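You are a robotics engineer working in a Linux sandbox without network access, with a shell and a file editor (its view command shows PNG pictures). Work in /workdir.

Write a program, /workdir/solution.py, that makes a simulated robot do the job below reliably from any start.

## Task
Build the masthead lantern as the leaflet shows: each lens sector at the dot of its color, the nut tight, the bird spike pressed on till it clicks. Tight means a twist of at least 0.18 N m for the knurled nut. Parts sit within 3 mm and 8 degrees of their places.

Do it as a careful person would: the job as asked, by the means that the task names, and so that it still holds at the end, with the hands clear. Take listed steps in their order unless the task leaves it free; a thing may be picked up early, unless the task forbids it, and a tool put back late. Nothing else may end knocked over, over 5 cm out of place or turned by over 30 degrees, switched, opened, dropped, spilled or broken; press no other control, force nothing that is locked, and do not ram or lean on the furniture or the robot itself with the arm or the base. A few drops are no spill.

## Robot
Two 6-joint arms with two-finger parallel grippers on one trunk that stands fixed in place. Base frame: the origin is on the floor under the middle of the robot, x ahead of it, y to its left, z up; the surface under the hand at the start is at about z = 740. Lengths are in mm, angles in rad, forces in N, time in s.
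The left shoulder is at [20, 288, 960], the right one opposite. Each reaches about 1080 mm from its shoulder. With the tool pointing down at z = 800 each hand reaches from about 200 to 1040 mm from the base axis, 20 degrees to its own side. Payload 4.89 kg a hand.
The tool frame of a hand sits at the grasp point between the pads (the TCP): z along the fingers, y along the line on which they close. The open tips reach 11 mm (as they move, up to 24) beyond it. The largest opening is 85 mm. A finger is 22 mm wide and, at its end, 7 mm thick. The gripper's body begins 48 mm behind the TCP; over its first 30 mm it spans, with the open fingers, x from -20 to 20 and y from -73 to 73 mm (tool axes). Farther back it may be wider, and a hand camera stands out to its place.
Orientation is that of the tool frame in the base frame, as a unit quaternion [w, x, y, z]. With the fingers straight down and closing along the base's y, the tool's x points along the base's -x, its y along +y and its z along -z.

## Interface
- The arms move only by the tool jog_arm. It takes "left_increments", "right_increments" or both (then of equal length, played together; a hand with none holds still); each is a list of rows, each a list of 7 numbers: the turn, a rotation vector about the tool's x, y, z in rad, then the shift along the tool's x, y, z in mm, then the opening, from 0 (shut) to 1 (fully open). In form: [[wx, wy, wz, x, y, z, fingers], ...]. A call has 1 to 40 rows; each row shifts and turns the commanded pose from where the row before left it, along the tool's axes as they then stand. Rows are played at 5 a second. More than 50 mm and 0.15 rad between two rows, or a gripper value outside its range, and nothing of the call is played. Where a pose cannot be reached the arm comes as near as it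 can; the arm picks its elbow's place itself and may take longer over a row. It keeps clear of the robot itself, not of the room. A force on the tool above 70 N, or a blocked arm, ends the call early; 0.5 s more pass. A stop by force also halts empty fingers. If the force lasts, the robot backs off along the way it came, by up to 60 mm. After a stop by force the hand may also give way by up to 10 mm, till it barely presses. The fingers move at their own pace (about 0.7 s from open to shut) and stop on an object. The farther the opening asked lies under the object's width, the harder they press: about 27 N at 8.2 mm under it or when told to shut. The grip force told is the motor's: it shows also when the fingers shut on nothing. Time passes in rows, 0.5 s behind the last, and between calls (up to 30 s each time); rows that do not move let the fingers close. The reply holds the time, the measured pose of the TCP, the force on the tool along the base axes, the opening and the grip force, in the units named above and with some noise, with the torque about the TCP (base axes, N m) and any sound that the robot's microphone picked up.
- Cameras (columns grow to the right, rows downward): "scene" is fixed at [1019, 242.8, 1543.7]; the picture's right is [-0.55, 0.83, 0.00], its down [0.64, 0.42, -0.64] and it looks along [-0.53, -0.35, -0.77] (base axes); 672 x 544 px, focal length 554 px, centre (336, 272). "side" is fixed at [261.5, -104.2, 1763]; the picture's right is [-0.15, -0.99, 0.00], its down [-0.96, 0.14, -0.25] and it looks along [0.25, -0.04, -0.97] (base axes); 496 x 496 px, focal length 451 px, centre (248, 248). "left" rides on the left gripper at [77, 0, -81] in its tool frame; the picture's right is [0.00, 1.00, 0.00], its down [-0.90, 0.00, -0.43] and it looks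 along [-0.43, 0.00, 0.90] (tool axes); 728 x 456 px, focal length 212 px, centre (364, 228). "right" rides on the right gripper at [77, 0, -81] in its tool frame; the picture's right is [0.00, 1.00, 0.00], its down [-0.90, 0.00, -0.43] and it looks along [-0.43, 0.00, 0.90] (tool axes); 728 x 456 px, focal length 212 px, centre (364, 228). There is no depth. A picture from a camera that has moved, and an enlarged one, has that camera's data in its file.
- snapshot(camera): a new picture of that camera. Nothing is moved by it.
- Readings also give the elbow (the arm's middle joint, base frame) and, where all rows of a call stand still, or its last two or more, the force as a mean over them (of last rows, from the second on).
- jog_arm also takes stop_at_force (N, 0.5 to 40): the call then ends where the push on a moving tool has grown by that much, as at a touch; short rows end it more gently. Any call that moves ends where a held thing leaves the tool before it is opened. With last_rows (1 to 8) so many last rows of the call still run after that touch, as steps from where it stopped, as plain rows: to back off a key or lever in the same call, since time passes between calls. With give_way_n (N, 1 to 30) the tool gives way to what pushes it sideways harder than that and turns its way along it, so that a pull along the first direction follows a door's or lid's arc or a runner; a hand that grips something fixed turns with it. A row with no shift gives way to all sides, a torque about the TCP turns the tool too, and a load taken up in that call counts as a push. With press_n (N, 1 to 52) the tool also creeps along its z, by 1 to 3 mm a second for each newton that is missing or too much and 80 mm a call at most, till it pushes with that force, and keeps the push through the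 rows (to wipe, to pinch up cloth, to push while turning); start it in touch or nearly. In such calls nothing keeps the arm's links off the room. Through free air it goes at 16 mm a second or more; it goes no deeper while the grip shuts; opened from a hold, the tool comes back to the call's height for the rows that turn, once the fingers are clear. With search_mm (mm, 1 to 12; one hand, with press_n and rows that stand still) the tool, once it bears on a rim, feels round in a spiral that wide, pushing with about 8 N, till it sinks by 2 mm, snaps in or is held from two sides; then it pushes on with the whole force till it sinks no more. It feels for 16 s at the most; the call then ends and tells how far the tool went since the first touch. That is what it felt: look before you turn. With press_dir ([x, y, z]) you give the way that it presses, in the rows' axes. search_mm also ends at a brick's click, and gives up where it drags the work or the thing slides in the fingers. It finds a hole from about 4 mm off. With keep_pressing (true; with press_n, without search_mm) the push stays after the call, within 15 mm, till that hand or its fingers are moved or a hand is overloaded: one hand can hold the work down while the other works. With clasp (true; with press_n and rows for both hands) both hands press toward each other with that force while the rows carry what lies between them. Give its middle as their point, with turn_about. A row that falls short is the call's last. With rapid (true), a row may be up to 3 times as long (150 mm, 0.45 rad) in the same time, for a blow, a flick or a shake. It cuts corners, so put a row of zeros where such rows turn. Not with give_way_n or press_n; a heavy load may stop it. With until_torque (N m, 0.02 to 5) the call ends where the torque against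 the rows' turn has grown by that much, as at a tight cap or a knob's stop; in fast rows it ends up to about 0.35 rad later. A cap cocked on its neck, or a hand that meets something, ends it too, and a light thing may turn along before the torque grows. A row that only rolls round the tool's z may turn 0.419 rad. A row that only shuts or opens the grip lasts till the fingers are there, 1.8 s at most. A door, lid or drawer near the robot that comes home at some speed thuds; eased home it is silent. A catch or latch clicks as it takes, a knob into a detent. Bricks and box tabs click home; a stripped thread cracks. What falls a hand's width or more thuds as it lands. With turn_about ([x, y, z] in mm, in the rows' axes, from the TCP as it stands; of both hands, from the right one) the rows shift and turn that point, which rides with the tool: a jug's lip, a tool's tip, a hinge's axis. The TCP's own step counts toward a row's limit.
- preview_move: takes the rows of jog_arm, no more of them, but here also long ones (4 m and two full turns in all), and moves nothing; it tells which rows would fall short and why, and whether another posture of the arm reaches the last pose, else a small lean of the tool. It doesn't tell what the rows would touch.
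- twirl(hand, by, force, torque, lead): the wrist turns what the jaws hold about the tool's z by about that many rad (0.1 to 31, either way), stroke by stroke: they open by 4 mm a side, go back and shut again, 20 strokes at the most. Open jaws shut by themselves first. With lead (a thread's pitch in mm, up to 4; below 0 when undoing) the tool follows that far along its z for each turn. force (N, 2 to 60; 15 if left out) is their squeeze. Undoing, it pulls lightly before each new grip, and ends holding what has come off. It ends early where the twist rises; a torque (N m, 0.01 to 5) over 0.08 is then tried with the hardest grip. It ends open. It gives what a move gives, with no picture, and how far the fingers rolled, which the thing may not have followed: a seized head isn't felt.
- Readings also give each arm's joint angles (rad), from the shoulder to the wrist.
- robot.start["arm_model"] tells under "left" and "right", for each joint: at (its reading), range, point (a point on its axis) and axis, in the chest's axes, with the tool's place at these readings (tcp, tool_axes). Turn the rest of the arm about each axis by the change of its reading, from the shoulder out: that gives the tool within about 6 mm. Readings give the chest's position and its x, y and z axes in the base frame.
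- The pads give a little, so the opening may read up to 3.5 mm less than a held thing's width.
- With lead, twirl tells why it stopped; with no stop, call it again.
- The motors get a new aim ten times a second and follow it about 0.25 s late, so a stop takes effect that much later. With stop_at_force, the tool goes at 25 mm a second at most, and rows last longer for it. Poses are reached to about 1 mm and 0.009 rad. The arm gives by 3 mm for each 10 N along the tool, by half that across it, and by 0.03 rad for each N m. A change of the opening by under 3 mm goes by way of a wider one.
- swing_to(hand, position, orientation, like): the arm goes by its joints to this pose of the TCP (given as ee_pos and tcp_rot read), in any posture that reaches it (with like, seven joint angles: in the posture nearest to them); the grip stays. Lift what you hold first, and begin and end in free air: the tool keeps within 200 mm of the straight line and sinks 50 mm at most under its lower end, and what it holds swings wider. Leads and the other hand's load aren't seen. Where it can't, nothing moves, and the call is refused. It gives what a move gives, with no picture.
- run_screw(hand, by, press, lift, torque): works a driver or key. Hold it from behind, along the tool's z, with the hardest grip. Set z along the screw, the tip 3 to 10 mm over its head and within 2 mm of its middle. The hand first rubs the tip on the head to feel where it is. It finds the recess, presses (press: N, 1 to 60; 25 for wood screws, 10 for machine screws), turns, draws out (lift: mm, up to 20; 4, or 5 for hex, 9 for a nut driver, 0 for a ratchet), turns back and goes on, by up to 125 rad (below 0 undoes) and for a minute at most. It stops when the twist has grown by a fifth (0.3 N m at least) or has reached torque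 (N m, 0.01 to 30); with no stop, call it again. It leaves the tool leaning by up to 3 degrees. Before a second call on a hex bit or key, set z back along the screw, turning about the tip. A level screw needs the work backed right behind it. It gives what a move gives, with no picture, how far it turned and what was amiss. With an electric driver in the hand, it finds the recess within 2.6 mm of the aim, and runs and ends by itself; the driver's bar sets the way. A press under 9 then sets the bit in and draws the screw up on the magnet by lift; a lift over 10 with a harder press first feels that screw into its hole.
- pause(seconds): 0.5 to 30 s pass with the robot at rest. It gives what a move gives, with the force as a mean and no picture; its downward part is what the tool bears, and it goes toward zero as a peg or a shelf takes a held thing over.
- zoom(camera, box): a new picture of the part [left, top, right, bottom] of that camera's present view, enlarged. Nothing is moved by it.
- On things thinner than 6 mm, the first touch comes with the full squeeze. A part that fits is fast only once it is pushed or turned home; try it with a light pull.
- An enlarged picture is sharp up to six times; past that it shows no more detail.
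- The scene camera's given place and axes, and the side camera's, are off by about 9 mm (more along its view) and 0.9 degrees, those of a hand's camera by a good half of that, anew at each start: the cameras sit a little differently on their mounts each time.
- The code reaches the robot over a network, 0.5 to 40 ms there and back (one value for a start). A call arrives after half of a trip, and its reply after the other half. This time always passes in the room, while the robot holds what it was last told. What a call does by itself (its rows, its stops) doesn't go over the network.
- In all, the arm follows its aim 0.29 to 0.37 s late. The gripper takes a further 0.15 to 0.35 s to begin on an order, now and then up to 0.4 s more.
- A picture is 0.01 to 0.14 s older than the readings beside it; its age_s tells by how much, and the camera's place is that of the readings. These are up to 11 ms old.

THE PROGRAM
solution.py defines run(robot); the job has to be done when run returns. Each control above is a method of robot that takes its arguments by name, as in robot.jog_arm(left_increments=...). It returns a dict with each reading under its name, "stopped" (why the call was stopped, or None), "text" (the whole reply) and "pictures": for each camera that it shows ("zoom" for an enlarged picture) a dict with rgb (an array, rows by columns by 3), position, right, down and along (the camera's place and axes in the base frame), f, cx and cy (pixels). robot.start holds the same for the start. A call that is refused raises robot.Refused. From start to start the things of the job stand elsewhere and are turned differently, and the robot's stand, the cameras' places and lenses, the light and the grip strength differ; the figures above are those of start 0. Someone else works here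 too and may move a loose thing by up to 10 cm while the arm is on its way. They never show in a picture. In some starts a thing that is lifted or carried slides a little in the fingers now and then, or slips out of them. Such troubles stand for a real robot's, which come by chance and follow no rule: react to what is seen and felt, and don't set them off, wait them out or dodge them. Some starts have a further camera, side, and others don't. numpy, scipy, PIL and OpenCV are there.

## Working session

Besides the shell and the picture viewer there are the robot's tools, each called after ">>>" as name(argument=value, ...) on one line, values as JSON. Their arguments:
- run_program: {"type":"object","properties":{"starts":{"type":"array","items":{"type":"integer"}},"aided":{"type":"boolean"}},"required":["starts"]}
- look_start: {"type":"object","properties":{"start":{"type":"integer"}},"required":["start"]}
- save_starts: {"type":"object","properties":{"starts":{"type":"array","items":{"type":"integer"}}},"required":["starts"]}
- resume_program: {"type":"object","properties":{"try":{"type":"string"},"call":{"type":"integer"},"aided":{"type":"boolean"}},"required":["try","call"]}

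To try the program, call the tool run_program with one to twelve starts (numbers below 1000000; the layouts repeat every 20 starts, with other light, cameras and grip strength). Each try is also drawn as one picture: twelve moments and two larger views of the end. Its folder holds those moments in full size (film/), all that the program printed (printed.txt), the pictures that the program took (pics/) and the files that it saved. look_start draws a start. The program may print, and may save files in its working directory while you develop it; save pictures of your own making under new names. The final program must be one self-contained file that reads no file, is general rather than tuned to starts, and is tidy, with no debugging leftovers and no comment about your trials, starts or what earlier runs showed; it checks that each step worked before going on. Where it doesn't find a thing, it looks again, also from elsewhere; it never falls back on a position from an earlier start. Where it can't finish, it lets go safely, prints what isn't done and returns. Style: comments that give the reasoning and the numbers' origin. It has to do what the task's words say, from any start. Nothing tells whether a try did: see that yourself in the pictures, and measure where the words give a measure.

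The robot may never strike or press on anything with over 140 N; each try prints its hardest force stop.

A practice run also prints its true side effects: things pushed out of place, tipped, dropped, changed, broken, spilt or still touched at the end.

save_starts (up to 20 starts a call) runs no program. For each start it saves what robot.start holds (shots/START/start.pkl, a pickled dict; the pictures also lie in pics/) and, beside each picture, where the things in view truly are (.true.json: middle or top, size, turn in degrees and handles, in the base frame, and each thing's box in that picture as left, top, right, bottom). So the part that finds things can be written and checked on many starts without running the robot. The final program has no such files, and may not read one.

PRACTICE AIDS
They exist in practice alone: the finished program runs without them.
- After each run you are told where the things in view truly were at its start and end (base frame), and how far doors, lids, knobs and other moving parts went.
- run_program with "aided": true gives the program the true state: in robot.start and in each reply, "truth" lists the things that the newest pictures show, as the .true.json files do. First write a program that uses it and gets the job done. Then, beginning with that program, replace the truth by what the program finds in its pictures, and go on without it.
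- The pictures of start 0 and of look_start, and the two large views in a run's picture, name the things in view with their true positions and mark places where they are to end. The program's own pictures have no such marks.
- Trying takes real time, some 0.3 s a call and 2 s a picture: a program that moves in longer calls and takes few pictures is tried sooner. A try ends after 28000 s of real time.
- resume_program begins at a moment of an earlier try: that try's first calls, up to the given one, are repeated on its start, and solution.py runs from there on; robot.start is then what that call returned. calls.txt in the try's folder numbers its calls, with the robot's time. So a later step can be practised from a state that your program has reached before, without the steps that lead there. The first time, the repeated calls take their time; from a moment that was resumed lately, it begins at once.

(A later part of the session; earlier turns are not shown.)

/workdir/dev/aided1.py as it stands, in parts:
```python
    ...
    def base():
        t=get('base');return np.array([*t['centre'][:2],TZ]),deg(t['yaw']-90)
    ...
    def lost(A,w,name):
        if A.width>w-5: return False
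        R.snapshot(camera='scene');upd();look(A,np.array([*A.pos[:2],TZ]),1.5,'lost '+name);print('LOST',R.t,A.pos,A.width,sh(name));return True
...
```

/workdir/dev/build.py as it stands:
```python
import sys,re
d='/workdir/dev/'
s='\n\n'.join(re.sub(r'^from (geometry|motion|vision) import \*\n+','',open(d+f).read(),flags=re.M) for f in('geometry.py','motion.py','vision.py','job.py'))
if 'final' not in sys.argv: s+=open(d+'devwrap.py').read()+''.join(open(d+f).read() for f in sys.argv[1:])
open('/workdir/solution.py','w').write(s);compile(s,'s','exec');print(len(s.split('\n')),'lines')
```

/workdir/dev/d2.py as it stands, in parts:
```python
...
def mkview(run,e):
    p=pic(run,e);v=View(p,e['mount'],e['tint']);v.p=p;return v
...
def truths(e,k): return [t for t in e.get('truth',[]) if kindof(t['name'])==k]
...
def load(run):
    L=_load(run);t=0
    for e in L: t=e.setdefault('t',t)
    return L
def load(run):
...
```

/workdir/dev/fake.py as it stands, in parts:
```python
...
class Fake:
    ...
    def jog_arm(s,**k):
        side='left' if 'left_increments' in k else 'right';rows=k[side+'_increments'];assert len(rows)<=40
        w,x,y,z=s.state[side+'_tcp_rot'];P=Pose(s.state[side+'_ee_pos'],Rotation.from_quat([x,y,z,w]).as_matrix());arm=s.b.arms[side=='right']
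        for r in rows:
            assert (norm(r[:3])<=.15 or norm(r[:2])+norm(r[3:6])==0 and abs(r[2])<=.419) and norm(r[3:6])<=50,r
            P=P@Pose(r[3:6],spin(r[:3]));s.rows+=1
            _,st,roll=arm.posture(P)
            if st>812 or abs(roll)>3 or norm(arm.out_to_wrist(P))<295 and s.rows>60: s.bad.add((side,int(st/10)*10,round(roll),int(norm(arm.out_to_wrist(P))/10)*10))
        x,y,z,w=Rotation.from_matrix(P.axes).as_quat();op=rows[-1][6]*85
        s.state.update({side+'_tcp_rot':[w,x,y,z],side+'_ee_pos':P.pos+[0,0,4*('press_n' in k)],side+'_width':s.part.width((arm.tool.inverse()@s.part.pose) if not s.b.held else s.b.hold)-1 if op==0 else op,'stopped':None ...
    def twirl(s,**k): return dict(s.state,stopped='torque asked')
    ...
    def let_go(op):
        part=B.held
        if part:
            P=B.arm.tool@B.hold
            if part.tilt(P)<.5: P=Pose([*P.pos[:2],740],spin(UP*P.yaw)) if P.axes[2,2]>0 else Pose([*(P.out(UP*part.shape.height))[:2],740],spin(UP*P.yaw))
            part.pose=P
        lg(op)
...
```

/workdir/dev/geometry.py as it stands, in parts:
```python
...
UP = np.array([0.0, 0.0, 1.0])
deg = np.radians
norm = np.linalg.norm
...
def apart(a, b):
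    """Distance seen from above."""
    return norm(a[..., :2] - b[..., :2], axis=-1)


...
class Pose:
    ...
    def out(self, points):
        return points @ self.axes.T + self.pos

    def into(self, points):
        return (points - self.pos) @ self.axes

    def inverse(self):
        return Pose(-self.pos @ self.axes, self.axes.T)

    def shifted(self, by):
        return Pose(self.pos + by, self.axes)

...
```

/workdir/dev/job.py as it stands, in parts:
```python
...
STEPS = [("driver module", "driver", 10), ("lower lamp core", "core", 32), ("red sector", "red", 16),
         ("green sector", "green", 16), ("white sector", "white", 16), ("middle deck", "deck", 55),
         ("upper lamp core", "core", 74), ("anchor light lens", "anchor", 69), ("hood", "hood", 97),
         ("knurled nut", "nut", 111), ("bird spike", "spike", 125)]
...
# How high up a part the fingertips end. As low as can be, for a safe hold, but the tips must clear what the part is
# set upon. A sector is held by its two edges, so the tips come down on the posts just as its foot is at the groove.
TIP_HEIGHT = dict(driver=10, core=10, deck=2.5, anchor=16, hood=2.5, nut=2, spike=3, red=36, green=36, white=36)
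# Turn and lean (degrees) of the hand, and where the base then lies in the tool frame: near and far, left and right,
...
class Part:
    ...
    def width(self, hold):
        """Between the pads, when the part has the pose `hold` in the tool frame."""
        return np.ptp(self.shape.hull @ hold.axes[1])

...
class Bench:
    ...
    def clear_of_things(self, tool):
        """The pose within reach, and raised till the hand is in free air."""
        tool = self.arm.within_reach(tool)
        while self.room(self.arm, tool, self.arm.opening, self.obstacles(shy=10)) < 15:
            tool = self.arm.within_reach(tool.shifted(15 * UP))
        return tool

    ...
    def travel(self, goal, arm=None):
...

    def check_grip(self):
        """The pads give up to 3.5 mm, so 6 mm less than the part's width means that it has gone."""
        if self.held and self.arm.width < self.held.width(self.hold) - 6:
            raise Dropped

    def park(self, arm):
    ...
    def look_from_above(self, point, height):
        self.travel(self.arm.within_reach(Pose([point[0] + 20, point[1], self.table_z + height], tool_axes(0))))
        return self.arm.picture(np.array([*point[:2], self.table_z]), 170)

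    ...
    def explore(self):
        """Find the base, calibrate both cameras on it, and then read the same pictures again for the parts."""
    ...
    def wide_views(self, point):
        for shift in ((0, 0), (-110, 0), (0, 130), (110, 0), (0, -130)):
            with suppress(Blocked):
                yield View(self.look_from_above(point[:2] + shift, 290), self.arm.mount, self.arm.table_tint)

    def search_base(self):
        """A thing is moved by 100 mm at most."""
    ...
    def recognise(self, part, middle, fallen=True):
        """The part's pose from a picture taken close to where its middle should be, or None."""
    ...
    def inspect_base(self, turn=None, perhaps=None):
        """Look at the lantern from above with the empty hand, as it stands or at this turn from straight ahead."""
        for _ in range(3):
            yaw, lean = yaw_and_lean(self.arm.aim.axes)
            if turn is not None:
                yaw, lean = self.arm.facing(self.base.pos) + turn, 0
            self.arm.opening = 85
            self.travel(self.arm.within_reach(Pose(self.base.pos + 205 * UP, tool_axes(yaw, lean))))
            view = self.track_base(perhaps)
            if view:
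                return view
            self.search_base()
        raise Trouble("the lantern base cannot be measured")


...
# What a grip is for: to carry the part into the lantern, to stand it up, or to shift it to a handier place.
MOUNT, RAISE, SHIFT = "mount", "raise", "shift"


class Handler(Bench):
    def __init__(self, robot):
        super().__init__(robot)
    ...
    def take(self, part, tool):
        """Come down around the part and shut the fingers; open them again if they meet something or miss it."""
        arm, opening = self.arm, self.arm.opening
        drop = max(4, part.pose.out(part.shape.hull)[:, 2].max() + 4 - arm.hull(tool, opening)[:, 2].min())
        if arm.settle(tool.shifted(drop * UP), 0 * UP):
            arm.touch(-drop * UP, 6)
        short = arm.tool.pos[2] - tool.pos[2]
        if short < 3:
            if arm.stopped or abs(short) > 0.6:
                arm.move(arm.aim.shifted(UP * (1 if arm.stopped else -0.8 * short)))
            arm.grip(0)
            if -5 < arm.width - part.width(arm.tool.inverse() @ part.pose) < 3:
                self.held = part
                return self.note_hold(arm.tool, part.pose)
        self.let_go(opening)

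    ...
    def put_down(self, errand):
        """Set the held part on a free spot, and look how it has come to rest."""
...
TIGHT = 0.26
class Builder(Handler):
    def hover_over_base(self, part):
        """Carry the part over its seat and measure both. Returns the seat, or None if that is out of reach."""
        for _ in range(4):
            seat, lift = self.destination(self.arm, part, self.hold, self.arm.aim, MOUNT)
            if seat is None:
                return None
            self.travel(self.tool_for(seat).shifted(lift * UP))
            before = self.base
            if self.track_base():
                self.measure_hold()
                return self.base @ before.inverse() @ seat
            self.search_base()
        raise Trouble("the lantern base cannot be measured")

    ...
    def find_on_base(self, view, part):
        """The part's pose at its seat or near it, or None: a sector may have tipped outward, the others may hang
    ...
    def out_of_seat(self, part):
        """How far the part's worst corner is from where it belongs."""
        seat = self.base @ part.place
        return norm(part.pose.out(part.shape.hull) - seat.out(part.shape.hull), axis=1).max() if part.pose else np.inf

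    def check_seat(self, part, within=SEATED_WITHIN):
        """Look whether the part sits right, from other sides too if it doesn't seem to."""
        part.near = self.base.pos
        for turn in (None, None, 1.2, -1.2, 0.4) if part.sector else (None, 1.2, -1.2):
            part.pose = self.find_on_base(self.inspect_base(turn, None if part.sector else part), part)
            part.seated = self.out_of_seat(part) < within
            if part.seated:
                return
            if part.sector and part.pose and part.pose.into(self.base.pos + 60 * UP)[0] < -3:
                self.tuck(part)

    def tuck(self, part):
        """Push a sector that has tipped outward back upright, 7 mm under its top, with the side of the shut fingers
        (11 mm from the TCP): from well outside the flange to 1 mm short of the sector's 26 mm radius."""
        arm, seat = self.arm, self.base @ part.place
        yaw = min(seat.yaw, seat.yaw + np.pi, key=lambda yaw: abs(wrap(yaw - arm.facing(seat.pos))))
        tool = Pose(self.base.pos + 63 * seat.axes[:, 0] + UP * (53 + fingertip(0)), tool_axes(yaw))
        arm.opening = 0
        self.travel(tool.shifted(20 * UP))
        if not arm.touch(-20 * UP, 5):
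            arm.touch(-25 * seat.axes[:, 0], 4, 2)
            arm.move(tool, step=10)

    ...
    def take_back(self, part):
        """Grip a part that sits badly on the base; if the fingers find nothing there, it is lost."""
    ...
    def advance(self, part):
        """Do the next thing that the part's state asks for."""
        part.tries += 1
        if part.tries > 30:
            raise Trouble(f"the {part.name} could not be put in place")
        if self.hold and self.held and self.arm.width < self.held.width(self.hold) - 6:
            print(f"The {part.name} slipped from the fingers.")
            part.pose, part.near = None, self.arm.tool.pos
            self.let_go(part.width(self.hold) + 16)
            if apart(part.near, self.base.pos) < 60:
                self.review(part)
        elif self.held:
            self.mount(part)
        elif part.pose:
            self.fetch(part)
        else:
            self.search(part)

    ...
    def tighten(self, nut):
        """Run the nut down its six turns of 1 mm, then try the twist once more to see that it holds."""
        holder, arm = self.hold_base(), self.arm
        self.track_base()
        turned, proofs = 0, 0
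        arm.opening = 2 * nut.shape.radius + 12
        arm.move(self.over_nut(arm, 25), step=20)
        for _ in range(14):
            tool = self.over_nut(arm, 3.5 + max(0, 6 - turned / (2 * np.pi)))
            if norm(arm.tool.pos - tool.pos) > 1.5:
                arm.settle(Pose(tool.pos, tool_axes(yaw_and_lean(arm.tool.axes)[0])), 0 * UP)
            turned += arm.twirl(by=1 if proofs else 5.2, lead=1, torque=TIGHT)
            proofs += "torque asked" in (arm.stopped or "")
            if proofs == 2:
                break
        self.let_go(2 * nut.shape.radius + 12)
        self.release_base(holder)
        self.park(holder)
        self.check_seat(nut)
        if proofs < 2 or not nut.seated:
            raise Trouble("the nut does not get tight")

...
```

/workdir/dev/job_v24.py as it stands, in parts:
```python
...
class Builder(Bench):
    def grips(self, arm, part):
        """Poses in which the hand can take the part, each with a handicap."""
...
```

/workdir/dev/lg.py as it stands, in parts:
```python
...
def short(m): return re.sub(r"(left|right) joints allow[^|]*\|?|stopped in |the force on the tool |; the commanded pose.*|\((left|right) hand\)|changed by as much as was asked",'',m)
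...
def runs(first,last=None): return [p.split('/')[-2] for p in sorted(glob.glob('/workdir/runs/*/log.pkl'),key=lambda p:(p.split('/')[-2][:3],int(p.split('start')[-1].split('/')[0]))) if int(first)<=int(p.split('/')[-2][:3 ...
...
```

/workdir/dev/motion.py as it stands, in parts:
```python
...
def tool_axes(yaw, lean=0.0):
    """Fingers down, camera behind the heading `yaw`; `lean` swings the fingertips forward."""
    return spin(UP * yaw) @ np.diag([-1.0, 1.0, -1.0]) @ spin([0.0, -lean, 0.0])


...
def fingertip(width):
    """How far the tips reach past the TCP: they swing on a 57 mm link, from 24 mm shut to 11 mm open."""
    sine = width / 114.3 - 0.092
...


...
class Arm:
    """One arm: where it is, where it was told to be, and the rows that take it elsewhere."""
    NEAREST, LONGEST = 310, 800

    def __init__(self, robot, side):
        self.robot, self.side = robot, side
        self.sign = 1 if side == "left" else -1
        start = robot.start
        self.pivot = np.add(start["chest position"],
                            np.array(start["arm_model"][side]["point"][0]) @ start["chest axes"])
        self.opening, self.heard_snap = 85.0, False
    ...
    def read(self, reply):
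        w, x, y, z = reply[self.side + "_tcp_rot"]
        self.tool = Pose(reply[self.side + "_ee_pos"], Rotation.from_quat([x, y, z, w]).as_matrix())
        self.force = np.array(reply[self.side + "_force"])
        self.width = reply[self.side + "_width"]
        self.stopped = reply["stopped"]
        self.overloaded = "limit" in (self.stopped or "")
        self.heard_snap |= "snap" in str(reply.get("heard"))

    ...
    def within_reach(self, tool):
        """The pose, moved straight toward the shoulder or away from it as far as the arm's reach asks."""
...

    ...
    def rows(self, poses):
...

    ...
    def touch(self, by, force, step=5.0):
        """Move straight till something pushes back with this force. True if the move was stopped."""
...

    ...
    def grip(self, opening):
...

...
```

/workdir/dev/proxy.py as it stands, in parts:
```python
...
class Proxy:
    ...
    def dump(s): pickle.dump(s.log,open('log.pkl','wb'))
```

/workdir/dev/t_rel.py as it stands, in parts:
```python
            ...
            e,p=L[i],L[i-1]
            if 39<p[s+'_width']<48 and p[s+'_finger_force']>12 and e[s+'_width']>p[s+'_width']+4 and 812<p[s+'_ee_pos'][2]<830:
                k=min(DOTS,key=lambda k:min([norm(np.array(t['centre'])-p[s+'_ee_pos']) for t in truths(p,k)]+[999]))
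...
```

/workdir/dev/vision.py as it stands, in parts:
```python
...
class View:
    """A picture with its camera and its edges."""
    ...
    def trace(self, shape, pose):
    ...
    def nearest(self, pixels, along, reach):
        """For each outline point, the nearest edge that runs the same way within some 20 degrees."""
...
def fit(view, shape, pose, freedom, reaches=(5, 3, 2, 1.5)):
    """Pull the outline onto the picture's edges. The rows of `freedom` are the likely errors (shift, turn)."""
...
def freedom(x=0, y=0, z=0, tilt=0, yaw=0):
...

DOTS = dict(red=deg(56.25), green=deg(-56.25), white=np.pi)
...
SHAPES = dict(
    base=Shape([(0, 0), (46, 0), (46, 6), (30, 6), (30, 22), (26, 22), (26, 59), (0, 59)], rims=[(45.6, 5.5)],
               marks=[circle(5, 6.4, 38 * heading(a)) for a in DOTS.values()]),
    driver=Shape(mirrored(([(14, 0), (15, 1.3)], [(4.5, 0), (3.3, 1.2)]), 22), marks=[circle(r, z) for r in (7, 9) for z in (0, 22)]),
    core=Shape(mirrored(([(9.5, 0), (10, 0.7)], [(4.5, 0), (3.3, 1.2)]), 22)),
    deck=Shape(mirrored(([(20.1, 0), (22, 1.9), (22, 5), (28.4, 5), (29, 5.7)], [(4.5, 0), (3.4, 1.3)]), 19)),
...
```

```bash
cd /workdir/dev; cp job.py job_v26.py; python - <<'E'
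def sub(f,*pairs):
    s=open(f).read()
    for a,b in pairs:
        assert s.count(a)==1,(s.count(a),a)
        s=s.replace(a,b)
    open(f,'w').write(s)
sub('motion.py',
("NEAREST, LONGEST = 310, 800","NEAREST, LONGEST = 290, 800"),
('''        self.width = reply[self.side + "_width"]
''','''        self.width, self.squeeze = reply[self.side + "_width"], reply[self.side + "_finger_force"]
'''))
sub('job.py',
("red=36, green=36, white=36)","red=39.5, green=39.5, white=39.5)"),
("so the tips come down on the posts just as its foot is at the groove.","so the tips come down on the posts when its foot is just in the groove."),
('''    def check_grip(self):
        """The pads give up to 3.5 mm, so 6 mm less than the part's width means that it has gone."""
        if self.held and self.arm.width < self.held.width(self.hold) - 6:
            raise Dropped
''','''    def grips(self, width):
        """Whether the fingers press on a thing about this wide; the pads give up to 3.5 mm."""
        return self.arm.squeeze > 2 and -6 < self.arm.width - width < 4

    def check_grip(self):
        if self.held and not self.grips(self.held.width(self.hold)):
            raise Dropped

    def go_and_look(self, tool):
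        """A picture from where the arm has got to serves as well, should it fall short."""
        with suppress(Blocked):
            self.travel(tool)
'''),
("        self.travel(self.arm.within_reach(Pose([point[0] + 20, point[1], self.table_z + height], tool_axes(0))))",
 "        self.go_and_look(self.arm.within_reach(Pose([point[0] + 20, point[1], self.table_z + height], tool_axes(0))))"),
('''            with suppress(Blocked):
                yield View(self.look_from_above''','''            yield View(self.look_from_above'''),
('''        with suppress(Blocked):
            self.travel(self.clear_of_things(Pose(middle + 90 * UP, tool_axes(yaw))))
            return self.recognise(part, middle)
''','''        self.go_and_look(self.clear_of_things(Pose(middle + 90 * UP, tool_axes(yaw))))
        return self.recognise(part, middle)
'''),
("            self.travel(self.arm.within_reach(Pose(self.base.pos + 205 * UP, tool_axes(yaw, lean))))","            self.go_and_look(self.arm.within_reach(Pose(self.base.pos + 205 * UP, tool_axes(yaw, lean))))"),
('''            arm.grip(0)
            if -5 < arm.width - part.width(arm.tool.inverse() @ part.pose) < 3:
''','''            width = part.width(arm.tool.inverse() @ part.pose)
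            arm.grip(width - SECTOR_SQUEEZE if part.sector else 0)
            if self.grips(width):
'''),
('''MOUNT, RAISE, SHIFT = "mount", "raise", "shift"
''','''MOUNT, RAISE, SHIFT = "mount", "raise", "shift"
# A sector held by its two edges shoots off like a pip if it slips under a hard squeeze. So the fingers are told only
# this much less than its width, which makes about 15 N.
SECTOR_SQUEEZE = 4.5
'''),
('''        if seat is None:
            self.put_down(SHIFT)
''','''        askew = part.sector and abs(self.hold.axes[1, 0]) > np.sin(deg(12))    # it has turned, and is barely held
        if seat is None or askew:
            self.put_down(SHIFT)
'''),
('''        """Look whether the part sits right, from other sides too if it doesn't seem to."""
        part.near = self.base.pos
        for turn in (None, None, 1.2, -1.2, 0.4) if part.sector else (None, 1.2, -1.2):
''','''        """Look whether the part sits right, from other sides too if it doesn't seem to. A sector that has tipped
        far is hard to make out, so it is tucked in whether it is seen or not."""
        part.near = self.base.pos
        for look, turn in enumerate((None, None, 1.2, -1.2) if part.sector else (None, 1.2, -1.2)):
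'''),
('''            if part.sector and part.pose and part.pose.into(self.base.pos + 60 * UP)[0] < -3:
''','''            if part.sector and (part.pose.into(self.base.pos + 60 * UP)[0] < -3 if part.pose else look == 0):
'''),
('''back upright, 7 mm under its top, with''','''back upright, 13 mm under its top, with'''),
("self.base.pos + 63 * seat.axes[:, 0] + UP * (53 + fingertip(0))","self.base.pos + 68 * seat.axes[:, 0] + UP * (47 + fingertip(0))"),
("        self.travel(tool.shifted(20 * UP))\n        if not arm.touch(-20 * UP, 5):\n            arm.touch(-25 * seat.axes[:, 0], 4, 2)",
 "        self.travel(tool.shifted(25 * UP))\n        if not arm.touch(-25 * UP, 5):\n            arm.touch(-30 * seat.axes[:, 0], 4, 2)"),
("        if self.hold and self.held and self.arm.width < self.held.width(self.hold) - 6:","        if self.held and not self.grips(part.width(self.hold)):"),
('''        """Run the nut down its six turns of 1 mm, then try the twist once more to see that it holds."""''',
'''        """Run the nut down its six turns of 1 mm, then try the twist once more to see that it holds. For the last
        half turn the grip is hard, or the pads might slide round the seated nut without the wrist feeling it."""'''),
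("            turned += arm.twirl(by=1 if proofs else 5.2, lead=1, torque=TIGHT)","            turned += arm.twirl(by=1 if proofs else 5.2, lead=1, torque=TIGHT, force=50 if proofs or turned > 35 else 15)"),
)
sub('fake.py',("if op==0 else op,","if sq else op,side+'_finger_force':20*sq,"),("op=rows[-1][6]*85\n","op=rows[-1][6]*85;sq=op==0 or bool(s.b.held) or s.part.sector and abs(op+4.5-s.part.width(arm.tool.inverse()@s.part.pose))<.01\n"),("<295 and","<275 and"))
E
timeout 500 python fake.py | cut -c1-150
cat > x_sec.py <<'E'

def experiment(R, B):
    B.explore()
    def seat(part):
        while not part.seated or B.held:
            with suppress(Dropped): B.advance(B.held or part)
    for part in B.parts[:2]: seat(part)
    secs = B.parts[2:5]; lost = []
    for n in range(CYCLES):
        for part in secs:
            if part in lost: continue
            try: part.tries = 0; seat(part)
            except Trouble as e: print('X', e); lost.append(part); part.pose = None; B.held and B.let_go(70)
        if n == CYCLES - 1: break
        for part in secs:
            if not part.seated: continue
            B.inspect_base(0); part.seated = False
            try:
                B.take_back(part)
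                if B.held: B.put_down(SHIFT)
            except Dropped: B.advance(part)
            except Trouble as e: print('X', e); B.held and B.let_go(70)
CYCLES = 4
E
python build.py x_sec.py
```

```text
0 [ 440. -131.] r r r r r r r r r r r rows 1442 2s 
1 [554. 111.] r r r r r r r r l l r rows 1478 9s 
2 [ 455. -189.] r r r r r r r l l l r rows 1519 9s 
3 [571. 155.] r r r(red) l(green) l l l l l l r rows 1550 9s 
4 [348.  14.] r r r r r r r r r r r rows 1475 9s 
5 [508. -64.] r r r r r r r r r r r rows 1472 8s 
6 [285. 187.] r r r r r r r r r r l rows 1522 4s 
7 [ 484. -179.] r r r r r r r r r r r rows 1402 6s 
8 [508.  44.] r r r r(green) r r r r l l r rows 1553 9s 
9 [538. -13.] r r r r r r r r r r r rows 1415 9s 
10 [625. 303.] l l l l r* l l l l l l l rows 1665 9s 
11 [526. -40.] r r r r r r r r r r r rows 1453 8s 
12 [303. -25.] r r r r l l l l l(hood) l r rows 1645 9s 
13 [645. -71.] r r r r r r r r r r r rows 1462 10s 
14 [418. 109.] r r r r l l l l l l l rows 1466 7s 
15 [581.  29.] r r r r r r r r r r r rows 1426 10s 
16 [495. 263.] l r r r l l l l l l r rows 1615 9s 
17 [544. 173.] r r r r r l l l l l r rows 1551 10s 
18 [515. 174.] r r r r r r r r r r r rows 1511 10s 
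19 [669. -20.] r r r r r* r r r r r r r rows 1590 2s 
1677 lines
```

>>> run_program(starts=[33,35,18,14], aided=true)

```text
start 33: the program ran to its end; ended at 698 s after 364 calls; force stops 0; side effects: lantern white on the floor; picture: runs/028_start33/film.png
truly, at the start (base frame, mm): lantern base middle [645.0, -71.0, 807.0], turned 4.0 degrees; red lens sector middle [492.0, 52.0, 762.0], turned -143.0 degrees; green lens sector middle [402.0, -224.0, 762.0], turned -33.0 degrees; white lens sector middle [433.0, -399.0, 762.0], turned 9.0 degrees; driver module middle [555.0, 112.0, 751.0], turned 173.0 degrees; lamp core middle [601.0, 61.0, 751.0], turned -96.0 degrees; lamp core middle [581.0, -165.0, 751.0], turned 52.0 degrees; middle deck middle [632.0, 175.0, 749.0], turned -123.0 degrees; anchor light lens middle [548.0, -318.0, 756.0], turned 140.0 degrees; lantern hood middle [490.0, -39.0, 747.0], turned 63.0 degrees; knurled nut middle [678.0, -189.0, 746.0], turned -104.0 degrees; bird spike middle [660.0, -360.0, 766.0], turned 115.0 degrees; leaflet middle [899.0, -1.0, 873.0], turned -80.0 degrees
truly, at the end (base frame, mm): lantern base middle [495.0, 79.0, 807.0], turned 91.0 degrees; red lens sector middle [529.0, 209.0, 746.0], turned -84.0 degrees; green lens sector middle [640.0, 55.0, 746.0], turned 20.0 degrees; white lens sector middle [292.0, -20.0, 8.0], turned 90.0 degrees; driver module middle [495.0, 79.0, 761.0], turned -134.0 degrees; lamp core middle [600.0, 59.0, 751.0], turned -98.0 degrees; lamp core middle [496.0, 79.0, 783.0], turned 106.0 degrees; middle deck middle [632.0, 175.0, 749.0], turned -123.0 degrees; anchor light lens middle [548.0, -318.0, 756.0], turned 140.0 degrees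; lantern hood middle [490.0, -39.0, 747.0], turned 63.0 degrees; knurled nut middle [678.0, -189.0, 746.0], turned -104.0 degrees; bird spike middle [660.0, -360.0, 766.0], turned 115.0 degrees; leaflet middle [899.0, -1.0, 873.0], turned -80.0 degrees
EXC Trouble('the lantern base is no longer to be seen')
t 698 cpu 127 pics 117

start 35: the program ran to its end; ended at 522 s after 288 calls; force stops 0; side effects: none; picture: runs/028_start35/film.png
truly, at the start (base frame, mm): lantern base middle [581.0, 29.0, 807.0], turned 73.0 degrees; red lens sector middle [292.0, 249.0, 762.0], turned 31.0 degrees; green lens sector middle [426.0, 75.0, 762.0], turned 36.0 degrees; white lens sector middle [298.0, -175.0, 762.0], turned 120.0 degrees; driver module middle [486.0, 122.0, 751.0], turned 103.0 degrees; lamp core middle [374.0, 50.0, 751.0], turned -94.0 degrees; lamp core middle [506.0, 224.0, 751.0], turned -146.0 degrees; middle deck middle [304.0, 395.0, 749.0], turned 170.0 degrees; anchor light lens middle [455.0, -258.0, 756.0], turned -76.0 degrees; lantern hood middle [339.0, 174.0, 747.0], turned 100.0 degrees; knurled nut middle [470.0, -137.0, 746.0], turned -77.0 degrees; bird spike middle [383.0, -112.0, 766.0], turned -164.0 degrees; leaflet middle [777.0, 112.0, 873.0], turned -98.0 degrees
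truly, at the end (base frame, mm): lantern base middle [586.0, 32.0, 807.0], turned 68.0 degrees; red lens sector middle [659.0, 102.0, 746.0], turned 172.0 degrees; green lens sector middle [556.0, -64.0, 746.0], turned -25.0 degrees; white lens sector middle [507.0, 56.0, 748.0], turned 49.0 degrees; driver module middle [585.0, 32.0, 761.0], turned 76.0 degrees; lamp core middle [586.0, 32.0, 783.0], turned -125.0 degrees; lamp core middle [506.0, 224.0, 751.0], turned -146.0 degrees; middle deck middle [304.0, 395.0, 749.0], turned 170.0 degrees; anchor light lens middle [455.0, -258.0, 756.0], turned -76.0 degrees; lantern hood middle [339.0, 174.0, 747.0], turned 100.0 degrees; knurled nut middle [470.0, -137.0, 746.0], turned -77.0 degrees; bird spike middle [383.0, -112.0, 766.0], turned -164.0 degrees; leaflet middle [777.0, 112.0, 873.0], turned -98.0 degrees
EXC Dropped()
t 522 cpu 68 pics 78

start 18: the program ran to its end; ended at 595 s after 337 calls; force stops 0; side effects: none; picture: runs/028_start18/film.png
truly, at the start (base frame, mm): lantern base middle [515.0, 174.0, 807.0], turned 147.0 degrees; red lens sector middle [315.0, -47.0, 762.0], turned -62.0 degrees; green lens sector middle [248.0, 18.0, 762.0], turned 73.0 degrees; white lens sector middle [294.0, -147.0, 762.0], turned 156.0 degrees; driver module middle [298.0, 266.0, 751.0], turned -91.0 degrees; lamp core middle [460.0, 334.0, 751.0], turned 171.0 degrees; lamp core middle [323.0, 18.0, 751.0], turned 81.0 degrees; middle deck middle [348.0, 398.0, 749.0], turned -147.0 degrees; anchor light lens middle [409.0, -68.0, 756.0], turned 125.0 degrees; lantern hood middle [390.0, 119.0, 747.0], turned -91.0 degrees; knurled nut middle [468.0, 5.0, 746.0], turned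 -44.0 degrees; bird spike middle [582.0, -176.0, 766.0], turned -143.0 degrees; leaflet middle [761.0, 54.0, 873.0], turned -86.0 degrees
truly, at the end (base frame, mm): lantern base middle [548.0, -60.0, 807.0], turned 72.0 degrees; red lens sector middle [589.0, -12.0, 749.0], turned -88.0 degrees; green lens sector middle [606.0, -118.0, 746.0], turned -176.0 degrees; white lens sector middle [349.0, 58.0, 748.0], turned -140.0 degrees; driver module middle [548.0, -60.0, 761.0], turned -177.0 degrees; lamp core middle [460.0, 334.0, 751.0], turned 171.0 degrees; lamp core middle [548.0, -60.0, 783.0], turned 11.0 degrees; middle deck middle [348.0, 398.0, 749.0], turned -147.0 degrees; anchor light lens middle [404.0, -69.0, 756.0], turned 119.0 degrees; lantern hood middle [390.0, 119.0, 747.0], turned -91.0 degrees; knurled nut middle [468.0, 5.0, 746.0], turned -44.0 degrees; bird spike middle [582.0, -176.0, 766.0], turned -143.0 degrees; leaflet middle [761.0, 54.0, 873.0], turned -86.0 degrees
EXC Trouble('the lantern base is no longer to be seen')
t 595 cpu 85 pics 104

start 14: the program ran to its end; ended at 937 s after 484 calls; force stops 0; side effects: none; picture: runs/028_start14/film.png
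truly, at the start (base frame, mm): lantern base middle [418.0, 109.0, 807.0], turned 99.0 degrees; red lens sector middle [295.0, 21.0, 762.0], turned 53.0 degrees; green lens sector middle [424.0, -67.0, 762.0], turned -165.0 degrees; white lens sector middle [251.0, -262.0, 762.0], turned -82.0 degrees; driver module middle [429.0, 204.0, 751.0], turned -92.0 degrees; lamp core middle [485.0, 254.0, 751.0], turned 179.0 degrees; lamp core middle [366.0, -219.0, 751.0], turned -136.0 degrees; middle deck middle [343.0, 239.0, 749.0], turned 122.0 degrees; anchor light lens middle [385.0, -151.0, 756.0], turned 95.0 degrees; lantern hood middle [611.0, 303.0, 747.0], turned -43.0 degrees; knurled nut middle [358.0, -66.0, 746.0], turned 174.0 degrees; bird spike middle [440.0, -303.0, 766.0], turned 74.0 degrees; leaflet middle [760.0, -2.0, 873.0], turned -97.0 degrees
truly, at the end (base frame, mm): lantern base middle [529.0, -10.0, 807.0], turned 90.0 degrees; red lens sector middle [541.0, 6.0, 778.0], turned 57.0 degrees; green lens sector middle [545.0, -32.0, 778.0], turned -55.0 degrees; white lens sector middle [501.0, -7.0, 779.0], turned -179.0 degrees; driver module middle [530.0, -9.0, 761.0], turned -95.0 degrees; lamp core middle [529.0, -9.0, 783.0], turned 166.0 degrees; lamp core middle [366.0, -219.0, 751.0], turned -136.0 degrees; middle deck middle [343.0, 239.0, 749.0], turned 122.0 degrees; anchor light lens middle [385.0, -151.0, 756.0], turned 95.0 degrees; lantern hood middle [611.0, 303.0, 747.0], turned -43.0 degrees; knurled nut middle [358.0, -66.0, 746.0], turned 174.0 degrees; bird spike middle [440.0, -303.0, 766.0], turned 74.0 degrees
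t 936 cpu 154 pics 167
```

```bash
cd /workdir/dev; python dg.py 28; python t_rel.py 28 | grep -v 'b-16'; python slides.py 28
```

```text
start14 t936 whix2 | 306whi:shift0 315whi:reach 316whi:reach 387whi:woff15.0 431:take False 431:take_back red False 459:take False 459:take_back green False 486:take_back white True 607:X the red sector is nowhere to be seen 724:X the green sector is nowhere to be seen 936:X the white sector is nowhere to be seen | 
start18 t595 whix2 | adj0.34 372red:SLIP 406gre:SLIP 442:take_back white True 559whi:track_- 574:X the lantern base is no longer to be seen 581:track_- <run_path>.Trouble: the lantern base is no longer to be seen | 
start33 t698  | 293gre:goff14.0 375red:SLIP 408gre:SLIP 413gre:goff14.5 429gre:roffinf 472:take_back white True 681:X the white sector is nowhere to be seen 685:track_- <run_path>.Trouble: the lantern base is no longer to be seen | 
start35 t522 whix2 | 332whi:lower_-22.5 409red:SLIP 414red:roffinf 428red:roffinf 432red:roffinf 438red:roffinf 440red:goff14.8 460red:woffinf 476red:woff12.1 493red:woffinf 499red:woffinf 518red:take_back white True <run_path>.Dropped | 
028 14 r z81.8 l-15 G18 F+0,+0 S r-0.1 s+0.3 b21 y-0 t1 > r-0.1 s+0.3 b16 y-0 t0 > ['t0']
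028 14 g z80.5 l+15 G21 F+1,+1 S r+0.7 s+0.1 b19 y+0 t0 > r-0.7 s+0.0 b16 y-2 t0 > ['t0']
028 14 w z79.6 l+15 G17 F+1,+1 S r+0.3 s+0.1 b20 y-1 t0 > r+0.3 s+0.1 b16 y+0 t0 > ['t0']
028 33 r z80.8 l+15 G12 F+0,+0 S r-0.6 s+0.6 b20 y-0 t0 > r-1.0 s-0.7 b16 y-0 t0 > ['t0']
028 33 w z80.4 l+15 G13 F-0,+0 S r-0.8 s+0.8 b20 y-1 t1 > r+0.2 s+0.7 b16 y+0 t0 > ['t0']
028 35 r z80.7 l-15 G13 F+0,+0 S r-0.6 s-0.2 b19 y-0 t0 > r+0.0 s+0.6 b16 y+1 t0 > ['t0']
028 35 g z80.8 l-15 G13 F+0,+1 S r-0.2 s-0.7 b20 y+0 t0 > r-0.2 s-0.7 b16 y+0 t0 > ['t0']
028 35 w z80.1 l+15 G13 F+0,-0 S r+0.1 s-0.8 b21 y+0 t2 > r+0.1 s-0.8 b16 y+0 t0 > ['t0']
028_start14 red+3s [-0. -1.  0.] t1 y-10 F21
028_start18 white+4s [ 3. -0. -2.] t8 y-0 F24; white+8s [-2.  1.  1.] t0 y0 F24
028_start35 white+4s [ 0.  0. -0.] t1 y5 F12; white+7s [-0. -1.  1.] t2 y6 F12; core+4s [1. 0. 0.] t4 y0 F27
```

```bash
cd /workdir/dev; python lg.py 028_start33 345 445 '' 'base' | grep -v '#\|\.jpg' | cut -c1-170
```

```text
345.2 white:let_go/back_of r [644.7,-57.1,844.7] F[-0.3,-0.3,-0.4] w55.7 [646.0,-71.0,807.0] y4.0 t0
347.6 white:go_and_/travel r [644.8,-72.1,944.9] F[0.1,0.8,-0.1] w85.3 [646.0,-71.0,807.0] y4.0 t0
349.4 white:go_and_/travel r [644.7,-72.1,944.8] F[-0.6,-0.5,0.3] w85.3 [646.0,-71.0,807.0] y4.0 t0
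351.4 white:go_and_/travel r [644.7,-72.1,944.8] F[0.0,1.0,-0.8] w85.3 [646.0,-71.0,807.0] y4.0 t0
356.4 :go_and_/travel r [644.9,-71.8,944.3] F[0.7,0.0,0.6] w85.3 [646.0,-71.0,807.0] y4.0 t0
362.6 :take_ba/travel r [663.6,-82.6,948.2] F[0.0,-0.5,-0.6] w51.0 [646.0,-71.0,807.0] y4.0 t0
368.4 :take/settle r [664.0,-82.5,826.3] F[-0.8,0.0,-0.3] w51.0 [646.0,-71.0,807.0] y4.0 t0
369.9 :take/settle r [664.0,-82.5,826.5] F[-0.1,-0.5,-0.8] w51.0 [646.0,-71.0,807.0] y4.0 t0
371.3 :take/settle r [663.5,-81.7,826.9] F[-0.3,0.3,-0.5] w51.0 [646.0,-71.0,807.0] y4.0 t0
372.5 :take/touch r [663.3,-81.7,816.6] F[-0.6,-0.1,-0.2] w51.0 [646.0,-71.0,807.0] y4.0 t0
374.1 :take/grip r [663.7,-81.6,817.8] F[-0.1,0.4,2.8] w45.2 [646.0,-71.0,807.0] y4.0 t0
375.3 :take_ba/lift_of r [664.0,-82.6,833.1] F[-0.4,0.8,0.8] w36.4 row 4 : the held thing left the tool [646.0,-72.0,807.0] y5.0 t0
375.3 red: The red sector slipped from the fingers.
377.2 red:let_go/grip r [663.8,-82.4,833.6] F[0.6,-0.1,-0.1] w57.5 [646.0,-72.0,807.0] y5.0 t0
378.6 red:let_go/back_of r [663.4,-82.6,858.5] F[-0.3,-0.2,0.2] w57.5 [646.0,-72.0,807.0] y5.0 t0
380.5 red:go_and_/travel r [645.3,-70.8,946.0] F[0.3,-0.3,1.2] w85.3 [646.0,-72.0,807.0] y5.0 t0
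382.2 red:go_and_/travel r [646.3,-71.6,946.1] F[0.2,0.5,-0.3] w85.3 [646.0,-72.0,807.0] y5.0 t0
384.0 red:go_and_/travel r [646.3,-71.5,946.1] F[-0.3,0.9,-0.6] w85.3 [646.0,-72.0,807.0] y5.0 t0
389.7 :go_and_/travel r [645.8,-71.8,946.2] F[0.0,-0.5,-0.2] w85.3 [646.0,-72.0,807.0] y5.0 t0
392.7 :take_ba/travel r [629.3,-85.2,949.2] F[-0.9,-0.8,0.5] w51.2 [646.0,-72.0,807.0] y5.0 t0
398.5 :take/settle r [629.3,-85.3,827.2] F[-0.4,-0.2,-0.1] w51.2 [646.0,-72.0,807.0] y5.0 t0
400.0 :take/settle r [629.1,-85.3,827.2] F[0.5,0.0,-0.6] w51.2 [646.0,-72.0,807.0] y5.0 t0
401.4 :take/settle r [630.1,-85.8,827.1] F[0.2,0.2,0.1] w51.2 [646.0,-72.0,807.0] y5.0 t0
402.8 :take/settle r [630.5,-84.9,827.0] F[-0.3,-0.2,-0.3] w51.2 [646.0,-72.0,807.0] y5.0 t0
404.0 :take/touch r [630.4,-85.0,817.7] F[1.5,-1.0,-0.1] w51.2 [646.0,-72.0,807.0] y5.0 t0
405.1 :take_ba/take r [630.4,-84.9,816.5] F[0.1,-0.3,-0.5] w51.2 [646.0,-72.0,807.0] y5.0 t0
406.7 :take/grip r [630.0,-85.0,818.0] F[-0.3,-0.7,3.1] w45.2 [646.0,-72.0,807.0] y5.0 t0
407.9 :take_ba/lift_of r [629.7,-84.9,832.5] F[-0.3,0.1,-0.6] w36.4 row 4 : the held thing left the tool [645.0,-73.0,807.0] y3.0 t0
407.9 green: The green sector slipped from the fingers.
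409.7 green:let_go/grip r [629.5,-84.8,832.7] F[0.2,0.1,0.0] w57.5 [645.0,-73.0,807.0] y3.0 t0
411.1 green:let_go/back_of r [629.4,-84.9,857.5] F[-0.4,-0.1,0.2] w57.5 [645.0,-73.0,807.0] y3.0 t0
413.0 green:go_and_/travel r [645.8,-72.5,944.9] F[-1.2,-0.9,-0.1] w85.0 [645.0,-73.0,807.0] y3.0 t0
417.0 green:tuck/travel r [589.8,-114.0,837.3] F[0.0,0.2,-0.1] w0.0 [645.0,-73.0,807.0] y3.0 t0
419.0 green:tuck/touch r [590.5,-114.8,811.4] F[0.1,0.2,0.0] w0.0 [645.0,-73.0,807.0] y3.0 t0
422.8 green:tuck/touch r [614.8,-96.1,811.5] F[-0.3,0.4,0.5] w0.0 [645.0,-73.0,807.0] y3.0 t0
424.3 green:check_s/tuck r [590.5,-113.5,811.0] F[0.3,0.0,-1.1] w0.0 [645.0,-73.0,807.0] y3.0 t0
427.0 green:go_and_/travel r [644.4,-73.5,944.8] F[-0.4,-0.6,-0.7] w84.9 [645.0,-73.0,807.0] y3.0 t0
428.9 green:go_and_/travel r [644.4,-73.6,944.9] F[0.5,0.2,0.1] w84.9 [645.0,-73.0,807.0] y3.0 t0
434.2 green:tuck/travel r [704.0,-108.0,836.0] F[0.3,0.9,0.0] w0.1 [645.0,-73.0,807.0] y3.0 t0
436.2 green:tuck/touch r [703.5,-108.6,811.9] F[0.2,1.0,-0.4] w0.1 [645.0,-73.0,807.0] y3.0 t0
440.1 green:tuck/touch r [677.4,-93.4,811.1] F[0.1,0.5,-0.1] w0.1 [645.0,-73.0,807.0] y3.0 t0
441.5 green:check_s/tuck r [702.9,-108.2,810.8] F[-0.6,-0.3,0.0] w0.1 [645.0,-73.0,807.0] y3.0 t0
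444.2 green:go_and_/travel r [645.7,-74.5,945.3] F[0.0,-0.2,0.3] w85.1 [645.0,-73.0,807.0] y3.0 t0
```

```bash
cd /workdir/dev; sed -i "s/p\[s+'_finger_force'\]>12/p[s+'_finger_force']>5/" t_rel.py; python t_rel.py 28 | grep -v 'b-16' | grep ' 33 \| 18 '; python lg.py 028_start14 376 392 '' 'white' | cut -c1-170;python lg.py 028_start33 282 296 '' 'green' | cut -c1-170; python lg.py 028_start35 322 345 '' 'white' | cut -c1-170
```

```text
028 18 r z80.7 l+15 G9 F-0,+0 S r-0.1 s+0.2 b20 y+1 t1 > r-0.1 s+0.2 b16 y-0 t0 > ['t0']
028 18 g z81.1 l+15 G10 F-0,+0 S r-0.8 s-0.2 b20 y+1 t1 > r-0.8 s-0.2 b16 y+1 t0 > ['t0']
028 18 w z79.8 l+15 G10 F+0,+1 S r+0.6 s-1.1 b20 y+1 t0 > r+0.1 s-0.2 b16 y+1 t0 > ['t0']
028 33 r z80.8 l+15 G12 F+0,+0 S r-0.6 s+0.6 b20 y-0 t0 > r-1.0 s-0.7 b16 y-0 t0 > ['t0']
028 33 g z80.9 l+14 G12 F+0,+1 S r+0.2 s-0.3 b20 y-1 t1 > r+0.2 s-0.3 b16 y-1 t0 > ['t0']
028 33 w z80.4 l+15 G13 F-0,+0 S r-0.8 s+0.8 b20 y-1 t1 > r+0.2 s+0.7 b16 y+0 t0 > ['t0']
378.1 white:lower_i/touch l [397.9,106.1,826.6] F[-0.5,-0.2,-0.4] w47.0 [396.0,106.0,789.0] y-171.0 t0
378.1 white:lower_i/measure i059.jpg [396.0,106.0,789.0] y-171.0 t0
378.1 white:seat/lower_i #measure_hold [-0.01 0.11 61.41] [413.6 108.8 767.3] y-170.2 zz1.00
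379.9 white:seat/lower_i l [401.7,106.3,824.5] F[-0.7,0.1,-0.1] w47.0 [400.0,106.0,787.0] y-172.0 t0
381.6 white:lower_i/touch l [401.5,106.4,819.6] F[-1.1,0.5,1.0] w47.0 row 6 : [400.0,106.0,782.0] y-172.0 t0
381.6 white:seat #lower_into_groove True 19.8
383.3 white:let_go/grip l [401.5,106.4,819.6] F[0.6,-0.5,0.0] w56.6 [400.0,106.0,778.0] y-171.0 t0
384.7 white:let_go/back_of l [401.4,106.2,844.9] F[-0.2,0.6,0.7] w56.6 [400.0,106.0,778.0] y-171.0 t0
387.0 white:go_and_/travel l [416.9,109.0,945.1] F[-0.3,0.5,0.2] w85.3 [400.0,106.0,778.0] y-171.0 t0
387.0 white:inspect/track_b i060.jpg [400.0,106.0,778.0] y-171.0 t0
387.0 white:check_s/inspect #track_base True [417.9 109.1 740.4] y8.9 zz1.00
387.0 white:review/check_s #out_of_seat white off 15.0
391.2 white:tuck/travel l [349.2,99.1,836.0] F[-0.6,0.4,0.2] w0.0 [400.0,106.0,778.0] y-171.0 t0
283.6 green:lower_i/touch r [628.5,-85.8,828.3] F[-1.1,0.7,-0.3] w41.1 [629.0,-85.0,789.0] y-142.0 t1
283.6 green:lower_i/measure i051.jpg [629.0,-85.0,789.0] y-142.0 t1
283.6 green:seat/lower_i #measure_hold [-3.5 0.44 64.79] [643.9 -72.9 766.6] y-141.1 zz1.00
285.6 green:seat/lower_i r [630.4,-83.4,825.7] F[-0.2,-0.1,0.3] w41.1 [630.0,-83.0,786.0] y-143.0 t1
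287.3 green:lower_i/touch r [630.4,-83.2,820.9] F[0.5,-0.8,1.0] w41.1 row 6 : [630.0,-83.0,782.0] y-143.0 t1
287.3 green:seat #lower_into_groove True 19.1
288.9 green:let_go/grip r [630.9,-82.7,821.0] F[-0.3,-0.7,0.5] w50.2 [630.0,-83.0,778.0] y-143.0 t0
290.3 green:let_go/back_of r [631.1,-83.9,845.9] F[0.2,0.6,-1.4] w50.2 [630.0,-83.0,778.0] y-143.0 t0
292.7 green:go_and_/travel r [645.6,-70.6,944.9] F[-0.1,0.2,0.0] w85.2 [630.0,-83.0,778.0] y-143.0 t0
292.7 green:inspect/track_b i052.jpg [630.0,-83.0,778.0] y-143.0 t0
292.7 green:check_s/inspect #track_base True [645.5 -71.1 739.9] y-85.9 zz1.00
292.7 green:review/check_s #out_of_seat green off 14.0
323.9 white:hover_o/travel r [565.9,33.8,949.2] F[-0.5,-0.6,0.0] w46.3 [564.0,34.0,911.0] y168.0 t1
323.9 white:hover_o/track_b i055.jpg [564.0,34.0,911.0] y168.0 t1
323.9 white:seat/hover_o #track_base True [580.9 29.4 739.8] y-16.9 zz1.00
323.9 white:hover_o/measure i056.jpg [564.0,34.0,911.0] y168.0 t1
323.9 white:seat/hover_o #measure_hold [-0.18 2.11 61.72] [582.1 30.8 889.7] y172.6 zz1.00
326.3 white:seat/lower_i r [563.4,33.8,869.3] F[-0.9,-0.1,0.1] w45.5 [561.0,33.0,830.0] y164.0 t2
329.0 white:lower_i/touch r [562.8,34.6,827.3] F[-0.1,1.5,-0.4] w45.5 [561.0,34.0,789.0] y164.0 t2
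329.0 white:lower_i/measure i057.jpg [561.0,34.0,789.0] y164.0 t2
329.0 white:seat/lower_i #measure_hold [ 0.22 2.66 60.91] [577.7 29.8 768.4] y166.7 zz1.00
331.0 white:seat/lower_i r [566.5,35.0,822.9] F[-1.2,0.6,0.9] w45.5 [563.0,35.0,784.0] y161.0 t1
332.5 white:lower_i/touch r [567.0,35.2,821.3] F[-0.2,0.3,1.2] w45.5 row 5 : [563.0,35.0,783.0] y161.0 t1
332.5 white:seat #lower_into_groove False 22.5
335.9 white:seat/lift_of r [568.1,35.1,946.1] F[0.6,-0.2,-0.1] w45.5 [564.0,35.0,908.0] y161.0 t1
337.5 white:hover_o/travel r [568.2,35.1,945.9] F[-0.2,0.3,0.1] w45.5 [564.0,35.0,907.0] y161.0 t1
337.5 white:hover_o/track_b i058.jpg [564.0,35.0,907.0] y161.0 t1
337.5 white:seat/hover_o #track_base True [580.9 29.1 739.8] y-17.0 zz1.00
337.5 white:hover_o/measure i059.jpg [564.0,35.0,907.0] y161.0 t1
337.5 white:seat/hover_o #measure_hold [ 1.44 2.14 63.37] [582.1 29.2 884.3] y161.8 zz1.00
340.9 white:put_dow/travel r [451.7,-7.8,863.8] F[-1.4,-1.4,-0.2] w45.5 [449.0,-10.0,825.0] y-168.0 t1
342.4 white:seat/put_dow r [450.8,-9.0,816.3] F[0.9,0.5,0.4] w45.5 [448.0,-11.0,778.0] y-168.0 t1
345.0 white:put_dow/touch r [451.0,-8.7,800.8] F[0.3,0.4,0.3] w45.5 row 10 : [448.0,-11.0,762.0] y-168.0 t1
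```

```bash
cd /workdir/dev; cat > t_fob.py <<'E'
from d2 import *
import pickle
from multiprocessing import Pool
def cases(run):
    L=load(run);out=[]
    for i,e in enumerate(L):
        if 'pic' in e and 'inspect_base/track_base' in e['tag'] and 'check_seat' in e['tag'] and L[i+1]['msg'].startswith('#track_base True') and truths(e,'base'):
            b=truths(e,'base')[0];c=np.array(b['centre']);S={}
            for k in SHAPES:
                if k=='base': continue
                S[k]=[(t['centre'][2]-740,t['tilt']) for t in truths(e,k) if apart(np.array(t['centre']),c)<45]
            out.append((run,e,Pose(*L[i+1]['base']),S))
    return out
def state(S,k): return 'absent' if not S[k] else 'up' if S[k][0][1]%180<3 and S[k][0][0]<40 else 'tip' if S[k][0][0]>30 else 'absent'
if __name__=='__main__':
    C=[c for r in runs('21','28') if r[:3]!='025' for c in cases(r)]
    C=[c for c in C if 'side' in c[1]]
    pickle.dump(C,open('fob.pkl','wb'));print(len(C))
E
python t_fob.py; cat > t_fob2.py <<'E'
from t_fob import *
import collections
C=pickle.load(open('fob.pkl','rb'))
def one(c):
    run,e,base,S=c
    if S['deck'] or not any(len(S[k]) for k in DOTS) and hash(e['pic']['file'])%3: return []
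    v=mkview(run,e);B=Builder.__new__(Builder);B.base=base;out=[]
    for st in STEPS[2:5]:
        p=Part(*st);p.pose=B.find_on_base(v,p);off=B.out_of_seat(p)
        out.append((state(S,p.kind),'seated' if off<3.5 else 'none' if off>99 else 'tipped',p.kind,run,e['t'],round(off,1)))
    return out
if __name__=='__main__':
    with Pool(2) as P: R=sum(P.map(one,C),[])
    print(sorted(collections.Counter(r[:2] for r in R).items()))
    for r in R:
        if (r[0]=='up')!=(r[1]=='seated'): print(*r,end=' | ')
E
timeout 570 python t_fob2.py
```

```text
288
[(('absent', 'none'), 146), (('absent', 'tipped'), 7), (('tip', 'none'), 16), (('tip', 'tipped'), 13), (('up', 'none'), 3), (('up', 'seated'), 270), (('up', 'tipped'), 10)]
up tipped white 022_start39 406.3 15.1 | up none green 022_start39 420.1 inf | up tipped white 022_start39 420.1 10.2 | up tipped white 024_start30 548.9 13.1 | up tipped white 024_start30 562.4 9.7 | up tipped white 024_start35 428.7 14.1 | up tipped red 024_start35 442.1 4.4 | up tipped red 024_start38 284.6 14.4 | up tipped white 026_start17 545.8 16.5 | up none red 026_start17 558.8 inf | up tipped white 026_start17 558.8 11.0 | up none red 028_start14 403.6 inf | up tipped green 028_start33 413.0 14.7 | 
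```

```bash
cd /workdir/dev; cat > t_fob3.py <<'E'
from t_fob import *
import collections
C=pickle.load(open('fob.pkl','rb'))
def one(c):
    run,e,base,S=c
    if S['deck']: return []
    v=mkview(run,e);out=[]
    for st in STEPS[2:5]:
        p=Part(*st);seat=base@p.place
        pose,_=fit(v,p.shape,seat,freedom(.7,.7,.7,.04,.04))
        points,pixels,along=v.trace(p.shape,pose);upper=pose.into(points)[:,2]>39
        sup=v.nearest(pixels[upper],along[upper],1.5)[0].mean()
        off=norm(pose.out(p.shape.hull)-seat.out(p.shape.hull),axis=1).max()
        out.append((state(S,p.kind),sup,off,p.kind,run,e['t']))
    return out
if __name__=='__main__':
    with Pool(2) as P: R=sum(P.map(one,C),[])
    for k in DOTS:
      for s in('up','tip','absent'):
        a=np.array([r[1]*(r[2]<3.5) for r in R if r[0]==s and r[3]==k]);print(k,s,len(a),np.percentile(a,[0,2,5,25,50,95,98,100]))
    print([(r[3],r[4],r[5],round(r[1],2),round(r[2],1)) for r in R if r[0]=='up' and (r[1]<.45 or r[2]>3.5)])
E
timeout 570 python t_fob3.py
```

```text
red up 130 [0.47 0.54 0.56 0.61 0.69 0.79 0.81 0.85]
red tip 6 [0.18 0.18 0.19 0.21 0.23 0.29 0.3  0.31]
red absent 78 [0.09 0.11 0.15 0.19 0.22 0.3  0.31 0.33]
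green up 99 [0.49 0.49 0.54 0.66 0.74 0.87 0.89 0.9 ]
green tip 16 [0.11 0.12 0.14 0.21 0.26 0.33 0.34 0.35]
green absent 99 [0.06 0.12 0.14 0.19 0.24 0.36 0.37 0.38]
white up 54 [0.46 0.49 0.53 0.6  0.66 0.72 0.72 0.72]
white tip 7 [0.14 0.14 0.15 0.21 0.25 0.29 0.3  0.3 ]
white absent 153 [0.07 0.08 0.09 0.19 0.25 0.33 0.35 0.4 ]
[]
```

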